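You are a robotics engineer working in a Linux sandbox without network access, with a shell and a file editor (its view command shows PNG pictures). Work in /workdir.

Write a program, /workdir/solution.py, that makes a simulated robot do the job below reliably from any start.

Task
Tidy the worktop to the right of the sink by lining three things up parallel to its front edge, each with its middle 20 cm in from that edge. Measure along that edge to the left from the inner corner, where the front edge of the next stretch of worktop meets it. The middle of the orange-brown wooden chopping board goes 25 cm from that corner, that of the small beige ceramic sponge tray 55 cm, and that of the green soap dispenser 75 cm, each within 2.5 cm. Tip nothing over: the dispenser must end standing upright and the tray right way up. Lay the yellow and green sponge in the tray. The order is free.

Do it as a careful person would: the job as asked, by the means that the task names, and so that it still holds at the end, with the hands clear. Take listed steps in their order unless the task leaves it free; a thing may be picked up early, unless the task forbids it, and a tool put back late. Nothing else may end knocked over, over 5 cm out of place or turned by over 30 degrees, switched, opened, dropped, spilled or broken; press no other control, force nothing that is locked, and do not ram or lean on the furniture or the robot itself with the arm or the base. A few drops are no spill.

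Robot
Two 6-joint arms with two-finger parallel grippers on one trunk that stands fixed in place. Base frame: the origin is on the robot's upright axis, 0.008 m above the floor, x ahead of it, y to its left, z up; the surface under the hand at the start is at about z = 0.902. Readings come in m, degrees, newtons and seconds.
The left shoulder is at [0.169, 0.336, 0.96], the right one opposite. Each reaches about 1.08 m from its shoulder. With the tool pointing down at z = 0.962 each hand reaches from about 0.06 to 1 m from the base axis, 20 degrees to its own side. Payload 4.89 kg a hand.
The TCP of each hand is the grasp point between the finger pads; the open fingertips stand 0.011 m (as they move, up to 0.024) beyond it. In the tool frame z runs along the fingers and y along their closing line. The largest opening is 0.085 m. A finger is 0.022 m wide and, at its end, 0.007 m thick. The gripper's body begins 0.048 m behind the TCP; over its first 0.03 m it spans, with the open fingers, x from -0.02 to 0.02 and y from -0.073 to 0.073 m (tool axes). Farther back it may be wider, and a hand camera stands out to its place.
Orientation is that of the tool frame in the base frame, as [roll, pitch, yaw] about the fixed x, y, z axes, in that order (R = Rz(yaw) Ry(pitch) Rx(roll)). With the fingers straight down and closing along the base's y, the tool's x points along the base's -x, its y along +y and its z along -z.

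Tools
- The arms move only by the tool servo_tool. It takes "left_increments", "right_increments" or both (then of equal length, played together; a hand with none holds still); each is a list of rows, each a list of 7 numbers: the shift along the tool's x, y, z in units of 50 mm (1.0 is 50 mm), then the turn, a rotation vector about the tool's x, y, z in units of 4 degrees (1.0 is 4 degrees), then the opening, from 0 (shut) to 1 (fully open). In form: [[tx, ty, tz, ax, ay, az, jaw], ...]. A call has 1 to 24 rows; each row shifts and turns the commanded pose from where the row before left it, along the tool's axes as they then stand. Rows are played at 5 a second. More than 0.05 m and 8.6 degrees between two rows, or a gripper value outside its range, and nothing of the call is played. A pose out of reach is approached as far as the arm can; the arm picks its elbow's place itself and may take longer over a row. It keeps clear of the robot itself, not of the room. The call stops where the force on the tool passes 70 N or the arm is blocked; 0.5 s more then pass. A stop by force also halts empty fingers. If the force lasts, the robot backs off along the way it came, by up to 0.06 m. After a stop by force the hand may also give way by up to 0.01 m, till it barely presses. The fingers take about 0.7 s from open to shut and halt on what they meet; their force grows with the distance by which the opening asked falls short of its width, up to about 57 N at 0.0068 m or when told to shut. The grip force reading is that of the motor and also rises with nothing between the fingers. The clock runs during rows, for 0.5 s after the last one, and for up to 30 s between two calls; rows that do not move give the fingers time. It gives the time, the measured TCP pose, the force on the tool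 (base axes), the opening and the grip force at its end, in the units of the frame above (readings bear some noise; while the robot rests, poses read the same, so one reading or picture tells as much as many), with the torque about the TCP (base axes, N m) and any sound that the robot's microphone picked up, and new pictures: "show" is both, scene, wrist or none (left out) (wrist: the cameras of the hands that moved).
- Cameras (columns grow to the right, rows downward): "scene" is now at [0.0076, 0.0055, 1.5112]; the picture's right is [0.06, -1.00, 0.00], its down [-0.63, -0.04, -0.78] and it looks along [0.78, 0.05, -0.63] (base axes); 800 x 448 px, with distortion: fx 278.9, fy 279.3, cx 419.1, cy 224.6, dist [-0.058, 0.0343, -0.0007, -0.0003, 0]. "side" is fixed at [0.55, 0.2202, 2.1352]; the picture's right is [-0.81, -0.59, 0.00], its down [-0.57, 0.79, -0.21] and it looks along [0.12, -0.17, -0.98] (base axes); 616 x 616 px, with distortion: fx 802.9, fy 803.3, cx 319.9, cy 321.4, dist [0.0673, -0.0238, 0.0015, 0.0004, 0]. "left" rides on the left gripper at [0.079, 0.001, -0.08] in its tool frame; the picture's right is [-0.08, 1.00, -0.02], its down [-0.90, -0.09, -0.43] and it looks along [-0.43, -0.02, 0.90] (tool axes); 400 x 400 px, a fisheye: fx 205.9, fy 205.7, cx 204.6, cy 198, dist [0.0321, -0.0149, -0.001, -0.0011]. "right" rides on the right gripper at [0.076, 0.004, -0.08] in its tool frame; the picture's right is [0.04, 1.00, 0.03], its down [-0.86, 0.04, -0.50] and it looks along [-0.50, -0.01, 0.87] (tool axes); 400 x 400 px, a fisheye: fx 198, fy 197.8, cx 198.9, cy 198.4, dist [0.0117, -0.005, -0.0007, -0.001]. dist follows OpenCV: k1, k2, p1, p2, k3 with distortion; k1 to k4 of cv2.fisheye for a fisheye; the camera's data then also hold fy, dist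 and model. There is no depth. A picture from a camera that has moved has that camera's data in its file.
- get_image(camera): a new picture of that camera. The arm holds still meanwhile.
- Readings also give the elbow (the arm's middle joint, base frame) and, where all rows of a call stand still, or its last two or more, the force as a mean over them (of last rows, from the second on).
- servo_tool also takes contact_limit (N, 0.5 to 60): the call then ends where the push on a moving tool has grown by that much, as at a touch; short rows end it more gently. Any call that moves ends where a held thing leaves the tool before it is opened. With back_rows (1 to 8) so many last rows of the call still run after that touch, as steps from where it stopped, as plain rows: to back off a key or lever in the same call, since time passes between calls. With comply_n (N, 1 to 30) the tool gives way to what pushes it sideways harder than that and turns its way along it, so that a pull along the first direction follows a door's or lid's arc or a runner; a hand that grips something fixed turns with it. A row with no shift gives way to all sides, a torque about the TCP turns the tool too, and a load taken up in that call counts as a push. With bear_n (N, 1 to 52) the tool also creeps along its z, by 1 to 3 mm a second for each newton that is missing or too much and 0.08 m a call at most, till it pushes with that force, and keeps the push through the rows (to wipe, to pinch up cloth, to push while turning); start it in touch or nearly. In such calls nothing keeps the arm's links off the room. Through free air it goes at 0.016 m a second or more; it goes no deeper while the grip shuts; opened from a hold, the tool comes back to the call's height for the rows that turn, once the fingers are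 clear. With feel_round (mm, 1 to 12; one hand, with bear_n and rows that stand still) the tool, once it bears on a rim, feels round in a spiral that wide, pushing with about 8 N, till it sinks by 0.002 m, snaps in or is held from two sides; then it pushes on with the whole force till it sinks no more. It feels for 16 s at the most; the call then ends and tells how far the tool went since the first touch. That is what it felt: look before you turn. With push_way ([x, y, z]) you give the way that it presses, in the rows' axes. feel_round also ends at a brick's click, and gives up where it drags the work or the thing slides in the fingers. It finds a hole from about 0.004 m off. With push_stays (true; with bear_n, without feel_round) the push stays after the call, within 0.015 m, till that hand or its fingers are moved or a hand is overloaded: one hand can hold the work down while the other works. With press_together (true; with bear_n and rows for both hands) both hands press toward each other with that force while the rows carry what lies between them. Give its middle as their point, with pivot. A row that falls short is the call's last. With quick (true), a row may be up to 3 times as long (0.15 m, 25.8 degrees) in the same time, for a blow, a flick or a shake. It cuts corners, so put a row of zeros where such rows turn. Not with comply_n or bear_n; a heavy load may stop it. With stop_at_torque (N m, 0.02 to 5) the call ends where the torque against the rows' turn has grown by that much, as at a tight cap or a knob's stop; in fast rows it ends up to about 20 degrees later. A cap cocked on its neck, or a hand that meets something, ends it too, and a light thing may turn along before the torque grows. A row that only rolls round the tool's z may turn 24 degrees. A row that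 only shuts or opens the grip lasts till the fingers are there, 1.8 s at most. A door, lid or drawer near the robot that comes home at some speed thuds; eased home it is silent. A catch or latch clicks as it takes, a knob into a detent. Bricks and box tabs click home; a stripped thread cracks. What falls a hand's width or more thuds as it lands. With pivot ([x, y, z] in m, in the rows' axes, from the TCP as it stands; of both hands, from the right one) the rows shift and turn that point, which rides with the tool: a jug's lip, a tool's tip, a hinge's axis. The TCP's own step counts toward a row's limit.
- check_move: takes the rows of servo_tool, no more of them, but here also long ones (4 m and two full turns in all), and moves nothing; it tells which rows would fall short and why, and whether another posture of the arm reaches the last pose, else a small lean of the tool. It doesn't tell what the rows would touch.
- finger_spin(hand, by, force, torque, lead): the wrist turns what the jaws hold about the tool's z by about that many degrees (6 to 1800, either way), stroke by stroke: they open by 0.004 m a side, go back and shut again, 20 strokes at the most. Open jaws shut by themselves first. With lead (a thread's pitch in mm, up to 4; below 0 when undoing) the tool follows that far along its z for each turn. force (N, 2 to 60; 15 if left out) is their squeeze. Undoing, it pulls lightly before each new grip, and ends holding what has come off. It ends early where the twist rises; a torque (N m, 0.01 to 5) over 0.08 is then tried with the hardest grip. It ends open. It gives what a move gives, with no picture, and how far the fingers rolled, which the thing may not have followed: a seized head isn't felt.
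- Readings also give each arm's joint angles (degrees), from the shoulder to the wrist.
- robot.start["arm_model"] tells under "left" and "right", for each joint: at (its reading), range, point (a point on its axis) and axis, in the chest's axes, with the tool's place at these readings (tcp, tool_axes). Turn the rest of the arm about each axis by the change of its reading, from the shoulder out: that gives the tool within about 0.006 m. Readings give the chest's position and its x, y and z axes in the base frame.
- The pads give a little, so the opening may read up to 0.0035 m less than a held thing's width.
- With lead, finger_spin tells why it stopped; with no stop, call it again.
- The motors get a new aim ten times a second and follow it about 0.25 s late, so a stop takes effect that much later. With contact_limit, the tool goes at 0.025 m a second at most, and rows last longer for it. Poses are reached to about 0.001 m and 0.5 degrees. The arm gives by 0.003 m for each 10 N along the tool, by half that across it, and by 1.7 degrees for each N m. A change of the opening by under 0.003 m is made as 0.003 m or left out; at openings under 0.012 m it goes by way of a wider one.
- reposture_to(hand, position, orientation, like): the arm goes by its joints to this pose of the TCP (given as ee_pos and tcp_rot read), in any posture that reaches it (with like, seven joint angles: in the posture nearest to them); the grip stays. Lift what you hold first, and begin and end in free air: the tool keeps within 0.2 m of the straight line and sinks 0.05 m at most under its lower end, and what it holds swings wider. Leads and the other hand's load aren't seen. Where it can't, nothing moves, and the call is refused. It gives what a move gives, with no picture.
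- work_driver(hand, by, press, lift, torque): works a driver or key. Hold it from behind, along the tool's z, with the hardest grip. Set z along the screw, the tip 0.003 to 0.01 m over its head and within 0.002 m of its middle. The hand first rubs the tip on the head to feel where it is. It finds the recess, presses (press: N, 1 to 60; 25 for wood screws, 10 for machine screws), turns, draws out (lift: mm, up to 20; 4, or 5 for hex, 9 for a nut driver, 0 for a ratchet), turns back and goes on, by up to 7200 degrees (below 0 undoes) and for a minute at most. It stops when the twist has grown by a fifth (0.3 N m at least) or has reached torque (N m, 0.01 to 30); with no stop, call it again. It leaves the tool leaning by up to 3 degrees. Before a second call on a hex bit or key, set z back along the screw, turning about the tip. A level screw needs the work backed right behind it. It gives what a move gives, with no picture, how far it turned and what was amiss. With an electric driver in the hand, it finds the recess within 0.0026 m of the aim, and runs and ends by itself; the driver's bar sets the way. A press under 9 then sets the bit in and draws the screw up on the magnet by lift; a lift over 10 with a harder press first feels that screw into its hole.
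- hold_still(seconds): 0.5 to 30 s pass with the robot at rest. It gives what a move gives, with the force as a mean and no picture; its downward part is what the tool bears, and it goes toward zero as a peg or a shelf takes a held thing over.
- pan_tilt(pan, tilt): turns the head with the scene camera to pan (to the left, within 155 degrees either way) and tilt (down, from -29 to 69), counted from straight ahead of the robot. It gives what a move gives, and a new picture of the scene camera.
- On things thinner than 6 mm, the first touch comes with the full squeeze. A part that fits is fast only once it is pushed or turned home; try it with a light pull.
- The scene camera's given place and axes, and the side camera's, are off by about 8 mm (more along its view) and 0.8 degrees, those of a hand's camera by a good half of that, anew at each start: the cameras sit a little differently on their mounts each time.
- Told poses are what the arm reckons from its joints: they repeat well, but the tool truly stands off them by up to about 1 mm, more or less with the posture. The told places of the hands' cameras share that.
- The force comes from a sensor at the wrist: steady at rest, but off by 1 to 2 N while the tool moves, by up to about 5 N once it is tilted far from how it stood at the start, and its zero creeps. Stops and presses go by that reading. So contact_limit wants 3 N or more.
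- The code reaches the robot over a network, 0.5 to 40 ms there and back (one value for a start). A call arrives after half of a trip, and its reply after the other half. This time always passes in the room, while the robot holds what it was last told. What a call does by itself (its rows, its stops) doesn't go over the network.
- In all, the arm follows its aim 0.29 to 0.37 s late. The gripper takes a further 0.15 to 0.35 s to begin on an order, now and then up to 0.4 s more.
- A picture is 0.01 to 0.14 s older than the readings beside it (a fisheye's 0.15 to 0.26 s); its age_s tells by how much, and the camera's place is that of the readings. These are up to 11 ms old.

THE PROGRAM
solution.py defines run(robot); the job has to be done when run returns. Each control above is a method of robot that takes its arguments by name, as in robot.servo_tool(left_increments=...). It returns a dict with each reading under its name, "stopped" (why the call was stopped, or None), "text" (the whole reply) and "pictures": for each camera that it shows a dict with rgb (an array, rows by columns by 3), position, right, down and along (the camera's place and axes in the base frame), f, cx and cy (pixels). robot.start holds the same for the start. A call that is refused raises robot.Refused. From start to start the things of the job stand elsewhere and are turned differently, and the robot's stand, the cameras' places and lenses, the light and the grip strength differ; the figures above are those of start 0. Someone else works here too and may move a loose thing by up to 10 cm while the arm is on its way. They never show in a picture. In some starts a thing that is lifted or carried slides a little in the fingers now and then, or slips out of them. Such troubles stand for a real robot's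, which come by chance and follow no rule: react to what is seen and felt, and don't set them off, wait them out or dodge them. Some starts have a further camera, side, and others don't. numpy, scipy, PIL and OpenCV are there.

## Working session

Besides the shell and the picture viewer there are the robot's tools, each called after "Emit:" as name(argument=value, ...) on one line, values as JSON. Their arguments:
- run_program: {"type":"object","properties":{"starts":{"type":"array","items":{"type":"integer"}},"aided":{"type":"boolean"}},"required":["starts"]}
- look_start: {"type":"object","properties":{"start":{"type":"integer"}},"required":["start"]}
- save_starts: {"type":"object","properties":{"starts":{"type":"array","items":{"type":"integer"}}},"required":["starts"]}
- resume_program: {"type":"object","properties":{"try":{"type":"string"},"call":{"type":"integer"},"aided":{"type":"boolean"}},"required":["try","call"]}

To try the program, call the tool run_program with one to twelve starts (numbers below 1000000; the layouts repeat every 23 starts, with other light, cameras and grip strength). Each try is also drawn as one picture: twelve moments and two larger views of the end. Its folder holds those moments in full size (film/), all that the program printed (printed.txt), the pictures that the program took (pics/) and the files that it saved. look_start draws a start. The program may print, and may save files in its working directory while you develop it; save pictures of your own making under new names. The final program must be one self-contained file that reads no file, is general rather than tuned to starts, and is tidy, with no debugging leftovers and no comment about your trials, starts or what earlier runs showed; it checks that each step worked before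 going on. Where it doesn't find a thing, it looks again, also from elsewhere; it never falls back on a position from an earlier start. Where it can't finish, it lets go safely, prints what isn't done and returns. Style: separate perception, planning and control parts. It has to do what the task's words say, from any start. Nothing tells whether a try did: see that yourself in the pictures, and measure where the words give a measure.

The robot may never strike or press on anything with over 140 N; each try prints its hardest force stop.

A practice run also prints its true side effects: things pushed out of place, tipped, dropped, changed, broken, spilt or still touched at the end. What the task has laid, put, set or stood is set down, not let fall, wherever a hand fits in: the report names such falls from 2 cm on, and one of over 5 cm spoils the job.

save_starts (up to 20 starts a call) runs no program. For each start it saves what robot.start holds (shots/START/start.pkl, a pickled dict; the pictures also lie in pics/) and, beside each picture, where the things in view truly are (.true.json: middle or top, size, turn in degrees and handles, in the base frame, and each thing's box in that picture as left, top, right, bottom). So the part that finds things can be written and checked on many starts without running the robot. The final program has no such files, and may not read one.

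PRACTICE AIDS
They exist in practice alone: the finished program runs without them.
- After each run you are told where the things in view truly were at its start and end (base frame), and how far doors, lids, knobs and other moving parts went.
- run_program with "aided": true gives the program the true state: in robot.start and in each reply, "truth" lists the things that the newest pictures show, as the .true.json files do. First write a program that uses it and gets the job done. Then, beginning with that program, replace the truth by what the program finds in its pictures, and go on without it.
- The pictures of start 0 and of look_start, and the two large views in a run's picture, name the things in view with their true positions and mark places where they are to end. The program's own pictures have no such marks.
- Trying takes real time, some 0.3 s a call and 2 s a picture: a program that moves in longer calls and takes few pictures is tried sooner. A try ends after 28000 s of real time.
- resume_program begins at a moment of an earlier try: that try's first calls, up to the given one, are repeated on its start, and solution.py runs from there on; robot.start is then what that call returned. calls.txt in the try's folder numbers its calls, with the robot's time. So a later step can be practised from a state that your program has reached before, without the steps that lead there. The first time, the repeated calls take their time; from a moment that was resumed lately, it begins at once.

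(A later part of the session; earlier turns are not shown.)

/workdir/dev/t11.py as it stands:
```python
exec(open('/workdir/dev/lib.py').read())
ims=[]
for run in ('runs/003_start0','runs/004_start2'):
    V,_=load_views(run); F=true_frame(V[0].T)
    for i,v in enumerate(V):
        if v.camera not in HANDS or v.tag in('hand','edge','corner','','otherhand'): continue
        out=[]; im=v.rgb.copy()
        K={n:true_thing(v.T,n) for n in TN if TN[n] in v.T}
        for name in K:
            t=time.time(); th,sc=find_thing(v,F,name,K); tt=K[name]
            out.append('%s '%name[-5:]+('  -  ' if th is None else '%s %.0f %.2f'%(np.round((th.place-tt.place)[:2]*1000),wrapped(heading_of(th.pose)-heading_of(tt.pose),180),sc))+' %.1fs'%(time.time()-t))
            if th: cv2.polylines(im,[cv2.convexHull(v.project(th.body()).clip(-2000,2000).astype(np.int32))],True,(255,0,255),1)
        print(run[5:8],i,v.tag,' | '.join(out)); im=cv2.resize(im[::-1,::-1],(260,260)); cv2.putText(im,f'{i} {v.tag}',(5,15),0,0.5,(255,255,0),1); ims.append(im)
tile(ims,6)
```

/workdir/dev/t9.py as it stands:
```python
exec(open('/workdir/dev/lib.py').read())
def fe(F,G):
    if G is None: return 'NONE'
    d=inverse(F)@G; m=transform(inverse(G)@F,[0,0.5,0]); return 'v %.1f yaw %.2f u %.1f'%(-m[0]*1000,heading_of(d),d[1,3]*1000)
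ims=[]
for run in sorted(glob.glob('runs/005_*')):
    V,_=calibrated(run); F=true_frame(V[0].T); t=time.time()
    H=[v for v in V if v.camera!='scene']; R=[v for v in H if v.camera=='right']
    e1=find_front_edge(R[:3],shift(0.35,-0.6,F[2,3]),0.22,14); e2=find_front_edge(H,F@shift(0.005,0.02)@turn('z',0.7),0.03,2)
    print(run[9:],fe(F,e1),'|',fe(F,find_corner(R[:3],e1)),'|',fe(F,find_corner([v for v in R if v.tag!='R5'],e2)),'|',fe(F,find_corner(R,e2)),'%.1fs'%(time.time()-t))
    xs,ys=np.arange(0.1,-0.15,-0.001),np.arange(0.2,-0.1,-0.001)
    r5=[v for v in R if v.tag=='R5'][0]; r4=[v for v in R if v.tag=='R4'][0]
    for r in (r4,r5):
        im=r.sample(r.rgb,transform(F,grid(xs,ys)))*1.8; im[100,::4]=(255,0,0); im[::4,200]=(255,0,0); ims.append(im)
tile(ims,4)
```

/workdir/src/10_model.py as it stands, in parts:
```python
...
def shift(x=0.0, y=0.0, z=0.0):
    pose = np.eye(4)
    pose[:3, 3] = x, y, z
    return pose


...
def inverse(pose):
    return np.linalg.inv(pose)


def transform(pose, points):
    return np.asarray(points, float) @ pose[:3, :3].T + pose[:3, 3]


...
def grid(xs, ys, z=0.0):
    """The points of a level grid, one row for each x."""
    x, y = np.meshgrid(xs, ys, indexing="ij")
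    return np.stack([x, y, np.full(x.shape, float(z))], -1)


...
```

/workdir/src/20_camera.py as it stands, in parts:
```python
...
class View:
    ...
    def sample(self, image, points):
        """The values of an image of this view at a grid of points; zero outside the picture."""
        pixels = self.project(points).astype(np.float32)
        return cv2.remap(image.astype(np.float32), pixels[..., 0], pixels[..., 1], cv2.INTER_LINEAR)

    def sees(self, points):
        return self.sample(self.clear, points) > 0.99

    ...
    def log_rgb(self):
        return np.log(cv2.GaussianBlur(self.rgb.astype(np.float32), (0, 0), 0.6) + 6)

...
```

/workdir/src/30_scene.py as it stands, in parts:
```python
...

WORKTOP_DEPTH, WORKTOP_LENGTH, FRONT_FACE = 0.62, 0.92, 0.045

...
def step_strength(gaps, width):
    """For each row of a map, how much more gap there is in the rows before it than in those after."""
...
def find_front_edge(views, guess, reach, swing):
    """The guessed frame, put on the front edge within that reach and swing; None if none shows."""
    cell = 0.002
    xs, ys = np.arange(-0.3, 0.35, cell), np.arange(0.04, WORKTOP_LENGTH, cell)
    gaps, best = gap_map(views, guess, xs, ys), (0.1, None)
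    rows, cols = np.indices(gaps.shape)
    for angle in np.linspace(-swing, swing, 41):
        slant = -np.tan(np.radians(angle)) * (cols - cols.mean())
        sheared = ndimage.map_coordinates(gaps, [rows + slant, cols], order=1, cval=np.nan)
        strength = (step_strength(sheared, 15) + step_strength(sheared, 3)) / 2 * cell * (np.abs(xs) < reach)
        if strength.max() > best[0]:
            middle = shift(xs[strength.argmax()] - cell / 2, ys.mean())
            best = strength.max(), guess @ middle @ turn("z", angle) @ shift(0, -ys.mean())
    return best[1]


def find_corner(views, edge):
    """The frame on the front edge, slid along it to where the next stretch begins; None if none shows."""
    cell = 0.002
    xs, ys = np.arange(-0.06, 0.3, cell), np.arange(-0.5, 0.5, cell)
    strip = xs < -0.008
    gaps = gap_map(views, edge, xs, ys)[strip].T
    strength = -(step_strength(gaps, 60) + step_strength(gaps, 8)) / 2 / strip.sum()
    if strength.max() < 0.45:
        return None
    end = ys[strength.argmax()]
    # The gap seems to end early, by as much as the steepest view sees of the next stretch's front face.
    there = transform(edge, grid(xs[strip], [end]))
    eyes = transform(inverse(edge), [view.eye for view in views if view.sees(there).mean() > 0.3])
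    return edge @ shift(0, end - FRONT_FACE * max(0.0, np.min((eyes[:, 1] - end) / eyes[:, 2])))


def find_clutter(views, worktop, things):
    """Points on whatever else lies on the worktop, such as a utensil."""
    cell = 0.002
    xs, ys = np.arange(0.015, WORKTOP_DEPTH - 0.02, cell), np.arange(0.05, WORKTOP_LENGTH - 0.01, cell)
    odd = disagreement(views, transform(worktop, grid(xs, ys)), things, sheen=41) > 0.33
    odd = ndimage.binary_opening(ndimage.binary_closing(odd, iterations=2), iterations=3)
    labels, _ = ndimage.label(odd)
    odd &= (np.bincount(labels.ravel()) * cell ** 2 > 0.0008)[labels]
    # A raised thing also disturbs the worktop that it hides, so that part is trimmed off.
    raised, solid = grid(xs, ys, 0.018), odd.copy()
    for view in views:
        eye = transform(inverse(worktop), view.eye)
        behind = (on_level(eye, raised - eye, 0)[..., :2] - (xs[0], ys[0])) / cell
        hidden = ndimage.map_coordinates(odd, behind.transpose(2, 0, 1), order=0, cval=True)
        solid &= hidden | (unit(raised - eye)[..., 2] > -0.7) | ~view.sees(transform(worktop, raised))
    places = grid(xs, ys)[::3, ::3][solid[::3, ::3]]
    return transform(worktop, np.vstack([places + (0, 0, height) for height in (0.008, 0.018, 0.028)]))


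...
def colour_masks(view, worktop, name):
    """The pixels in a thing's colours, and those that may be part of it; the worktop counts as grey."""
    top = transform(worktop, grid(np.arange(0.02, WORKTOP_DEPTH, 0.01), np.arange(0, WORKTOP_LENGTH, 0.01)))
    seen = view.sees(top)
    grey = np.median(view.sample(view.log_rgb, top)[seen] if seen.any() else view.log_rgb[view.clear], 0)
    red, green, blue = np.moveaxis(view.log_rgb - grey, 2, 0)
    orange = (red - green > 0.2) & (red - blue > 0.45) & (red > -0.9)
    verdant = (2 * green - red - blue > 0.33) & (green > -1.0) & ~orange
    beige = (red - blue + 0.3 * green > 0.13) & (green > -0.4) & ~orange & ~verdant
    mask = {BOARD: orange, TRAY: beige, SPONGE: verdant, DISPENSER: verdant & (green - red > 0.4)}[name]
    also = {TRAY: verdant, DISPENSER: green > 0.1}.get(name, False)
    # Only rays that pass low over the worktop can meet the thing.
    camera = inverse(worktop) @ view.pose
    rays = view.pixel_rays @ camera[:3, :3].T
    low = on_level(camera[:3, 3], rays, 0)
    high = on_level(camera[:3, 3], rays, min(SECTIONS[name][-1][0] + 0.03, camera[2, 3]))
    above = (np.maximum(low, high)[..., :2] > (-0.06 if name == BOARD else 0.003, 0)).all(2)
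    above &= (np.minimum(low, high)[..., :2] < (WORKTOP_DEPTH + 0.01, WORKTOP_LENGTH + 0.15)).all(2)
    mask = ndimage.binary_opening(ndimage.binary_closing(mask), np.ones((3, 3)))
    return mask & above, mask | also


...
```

View /workdir/dev/m.png

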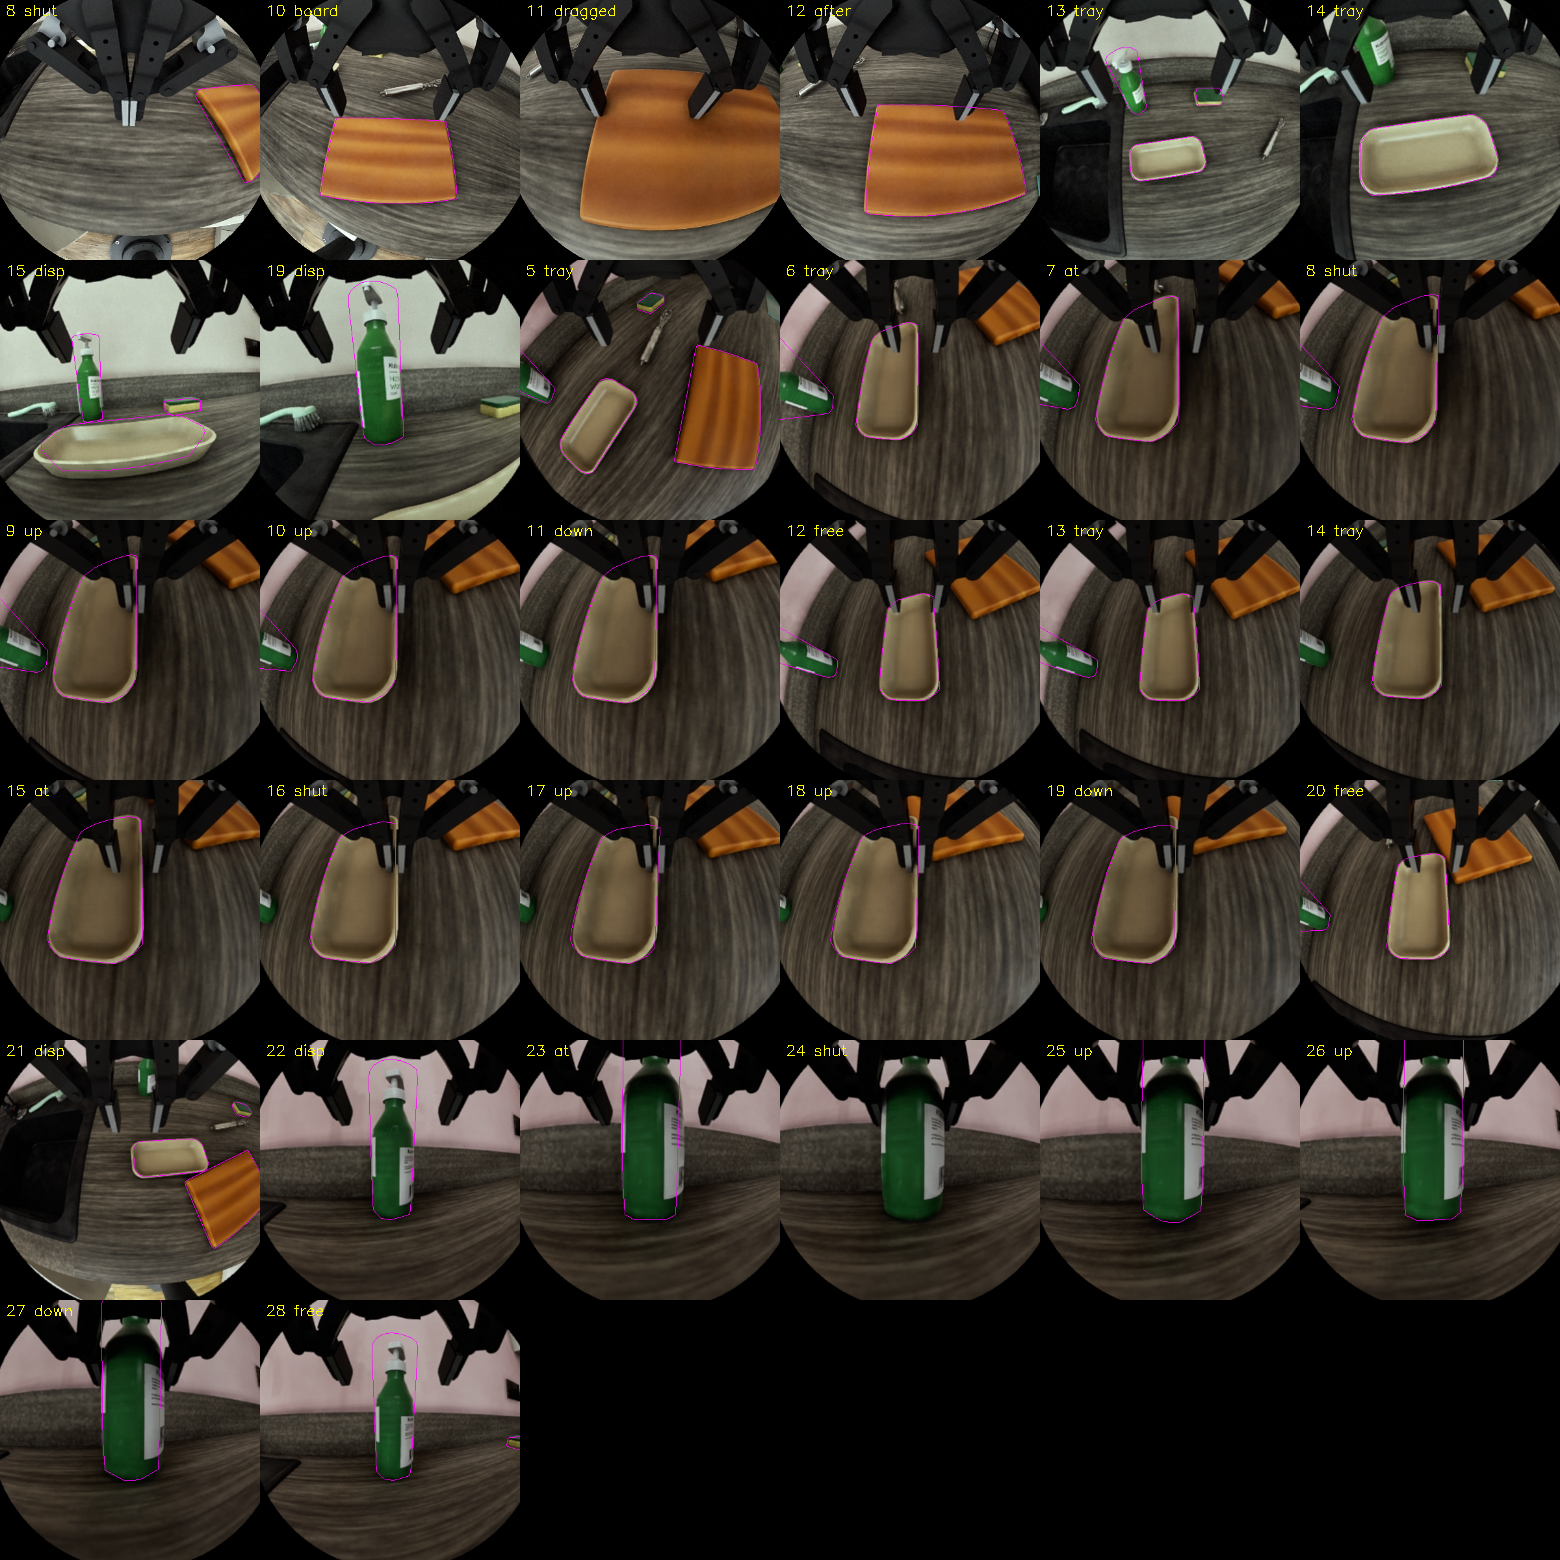

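```bash
cd /workdir && python - <<'EOF'
import re
p='src/30_scene.py'; s=open(p).read()
a=s.index('def find_corner'); b=s.index('def find_clutter')
s=s[:a]+'''def corner_sighting(view, edge):
    """How plainly, how far along the edge and at what slant a view shows the light gap ending."""
    cell = 0.002
    xs, ys = np.arange(-0.034, -0.008, cell), np.arange(-0.4, 0.4, cell)
    strip, top = transform(edge, grid(xs, ys)), transform(edge, grid(0.005 - xs, ys))
    if view.sees(top).sum() < 100:
        return 0.0, 0.0, 0.0
    grey = np.median(view.sample(view.log_rgb, top)[view.sees(top)], 0)
    red, green, _ = np.moveaxis(view.sample(view.log_rgb, strip) - grey, 2, 0)
    gaps = np.where(view.sees(strip), np.clip((red - 0.15) / 0.35, 0, 1) * (green - red < 0.25), np.nan).T
    strength = -(step_strength(gaps, 20) + step_strength(gaps, 4)) / 2 / len(xs)
    strength -= np.cumsum(np.nansum(gaps, 1)) / len(xs) * cell / 0.05  # No gap lies beyond the corner.
    end, eye = ys[strength.argmax()] - cell / 2, transform(inverse(edge), view.eye)
    # The gap seems to end early, by as much as the view sees of the next stretch's front face.
    slant = max(0.0, (eye[1] - end) / eye[2])
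    return strength.max(), end - FRONT_FACE * slant, slant


def find_corner(views, edge, witnesses):
    """The frame on the front edge, slid to the inner corner; None unless so many views agree on it."""
    strength, place, slant = np.transpose([corner_sighting(view, edge) for view in views])
    agree = (np.abs(place - place[:, None]) < 0.02) & (strength > 0.35)
    chosen = agree[np.argmax(agree @ strength)]
    if chosen.sum() < witnesses:
        return None
    return edge @ shift(0, np.average(place[chosen], weights=(strength / (0.05 + slant ** 4))[chosen]))


'''+s[b:]
s=s.replace('FRONT_FACE = 0.62, 0.92, 0.045','FRONT_FACE = 0.62, 0.92, 0.035')
s=s.replace('''    cell = 0.002
    xs, ys = np.arange(-0.3, 0.35, cell)''','''    cell, blur = 0.002, 0.005
    xs, ys = np.arange(-0.3, 0.35, cell)''').replace('shift(xs[strength.argmax()] - cell / 2, ys.mean())','shift(xs[strength.argmax()] - blur, ys.mean())')
s=s.replace('''    seen = view.sees(top)
    grey = np.median(view.sample(view.log_rgb, top)[seen] if seen.any() else view.log_rgb[view.clear], 0)
''','''    shades = view.sample(view.log_rgb, top)
    bare = view.sees(top) & (np.ptp(shades, axis=2) < 0.8)
    grey = np.median(shades[bare] if bare.any() else view.log_rgb[view.clear], 0)
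''')
s=s.replace('''    places = grid(xs, ys)[::3, ::3][solid[::3, ::3]]
''','''    places = grid(xs, ys)[::3, ::3][large_patches(solid, 0.0001 / cell ** 2)[::3, ::3]]
''').replace('''    odd = ndimage.binary_opening(ndimage.binary_closing(odd, iterations=2), iterations=3)
    labels, _ = ndimage.label(odd)
    odd &= (np.bincount(labels.ravel()) * cell ** 2 > 0.0008)[labels]
''','''    odd = ndimage.binary_opening(ndimage.binary_closing(odd, iterations=2), iterations=3)
    odd = large_patches(odd, 0.0008 / cell ** 2)
''').replace('def find_clutter','''def large_patches(mask, least):
    labels, _ = ndimage.label(mask)
    return mask & (np.bincount(labels.ravel()) > least)[labels]


def find_clutter''')
open(p,'w').write(s)
EOF
sed -i "s/find_corner(R\[:3\],e1)/find_corner(R[:3],e1,1)/; s/\],e2))/],e2,2))/; s/find_corner(R,e2)/find_corner(R,e2,2)/" dev/t9.py; python dev/t9.py; python dev/t11.py | head -4
```

```text
start1 v 0.4 yaw -0.10 u 26.9 | v 0.4 yaw -0.10 u 10.3 | v 2.2 yaw -0.30 u 1.4 | v 2.2 yaw -0.30 u 1.3 1.4s
start11 v -0.9 yaw 0.60 u -28.2 | v -0.9 yaw 0.60 u 4.5 | v 0.1 yaw 0.70 u -1.7 | v 0.1 yaw 0.70 u -1.5 1.3s
start13 v -0.3 yaw 0.20 u -35.8 | v -0.3 yaw 0.20 u 1.5 | v 2.1 yaw -0.10 u -0.5 | v 2.1 yaw -0.10 u 0.1 1.3s
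start15 v -0.6 yaw 0.30 u -36.6 | v -0.6 yaw 0.30 u -3.4 | v 0.1 yaw 0.30 u -1.4 | v 0.1 yaw 0.30 u -0.4 1.2s
start19 v 1.8 yaw 0.80 u 64.1 | v 1.8 yaw 0.80 u 10.6 | v 2.1 yaw 0.00 u -0.0 | v 2.1 yaw 0.00 u -1.8 1.3s
start22 v 1.2 yaw 0.10 u 13.2 | v 1.2 yaw 0.10 u 3.1 | v 2.1 yaw -0.10 u 1.0 | v 2.1 yaw -0.10 u -0.1 1.3s
start3 v 0.5 yaw 0.70 u 41.6 | v 0.5 yaw 0.70 u 6.5 | v 2.1 yaw 0.70 u -2.1 | v 2.1 yaw 0.70 u -2.5 1.3s
start4 v -0.8 yaw 0.80 u -6.7 | v -0.8 yaw 0.80 u 1.0 | v 2.1 yaw 0.40 u -3.1 | v 2.1 yaw 0.40 u -2.0 1.3s
start6 v -0.6 yaw 0.30 u -35.6 | v -0.6 yaw 0.30 u 4.4 | v 0.1 yaw 0.10 u -0.4 | v 0.1 yaw 0.10 u -0.6 1.3s
start8 v 1.9 yaw -0.60 u 123.5 | v 1.9 yaw -0.60 u 7.9 | v 2.2 yaw -0.40 u 0.8 | v 2.2 yaw -0.40 u -0.4 1.2s
003 8 shut board [-2. 10.] 0 0.94 0.1s |  tray   -   0.0s | ponge   -   0.0s | enser   -   0.0s
003 10 board board [-4.  1.] 0 1.00 0.1s |  tray   -   0.0s | ponge   -   0.0s | enser   -   0.0s
003 11 dragged board [-2.  5.] 0 0.96 0.1s |  tray   -   0.0s | ponge   -   0.0s | enser   -   0.0s
003 12 after board [-2.  5.] 0 0.99 0.1s |  tray   -   0.0s | ponge   -   0.0s | enser   -   0.0s
```

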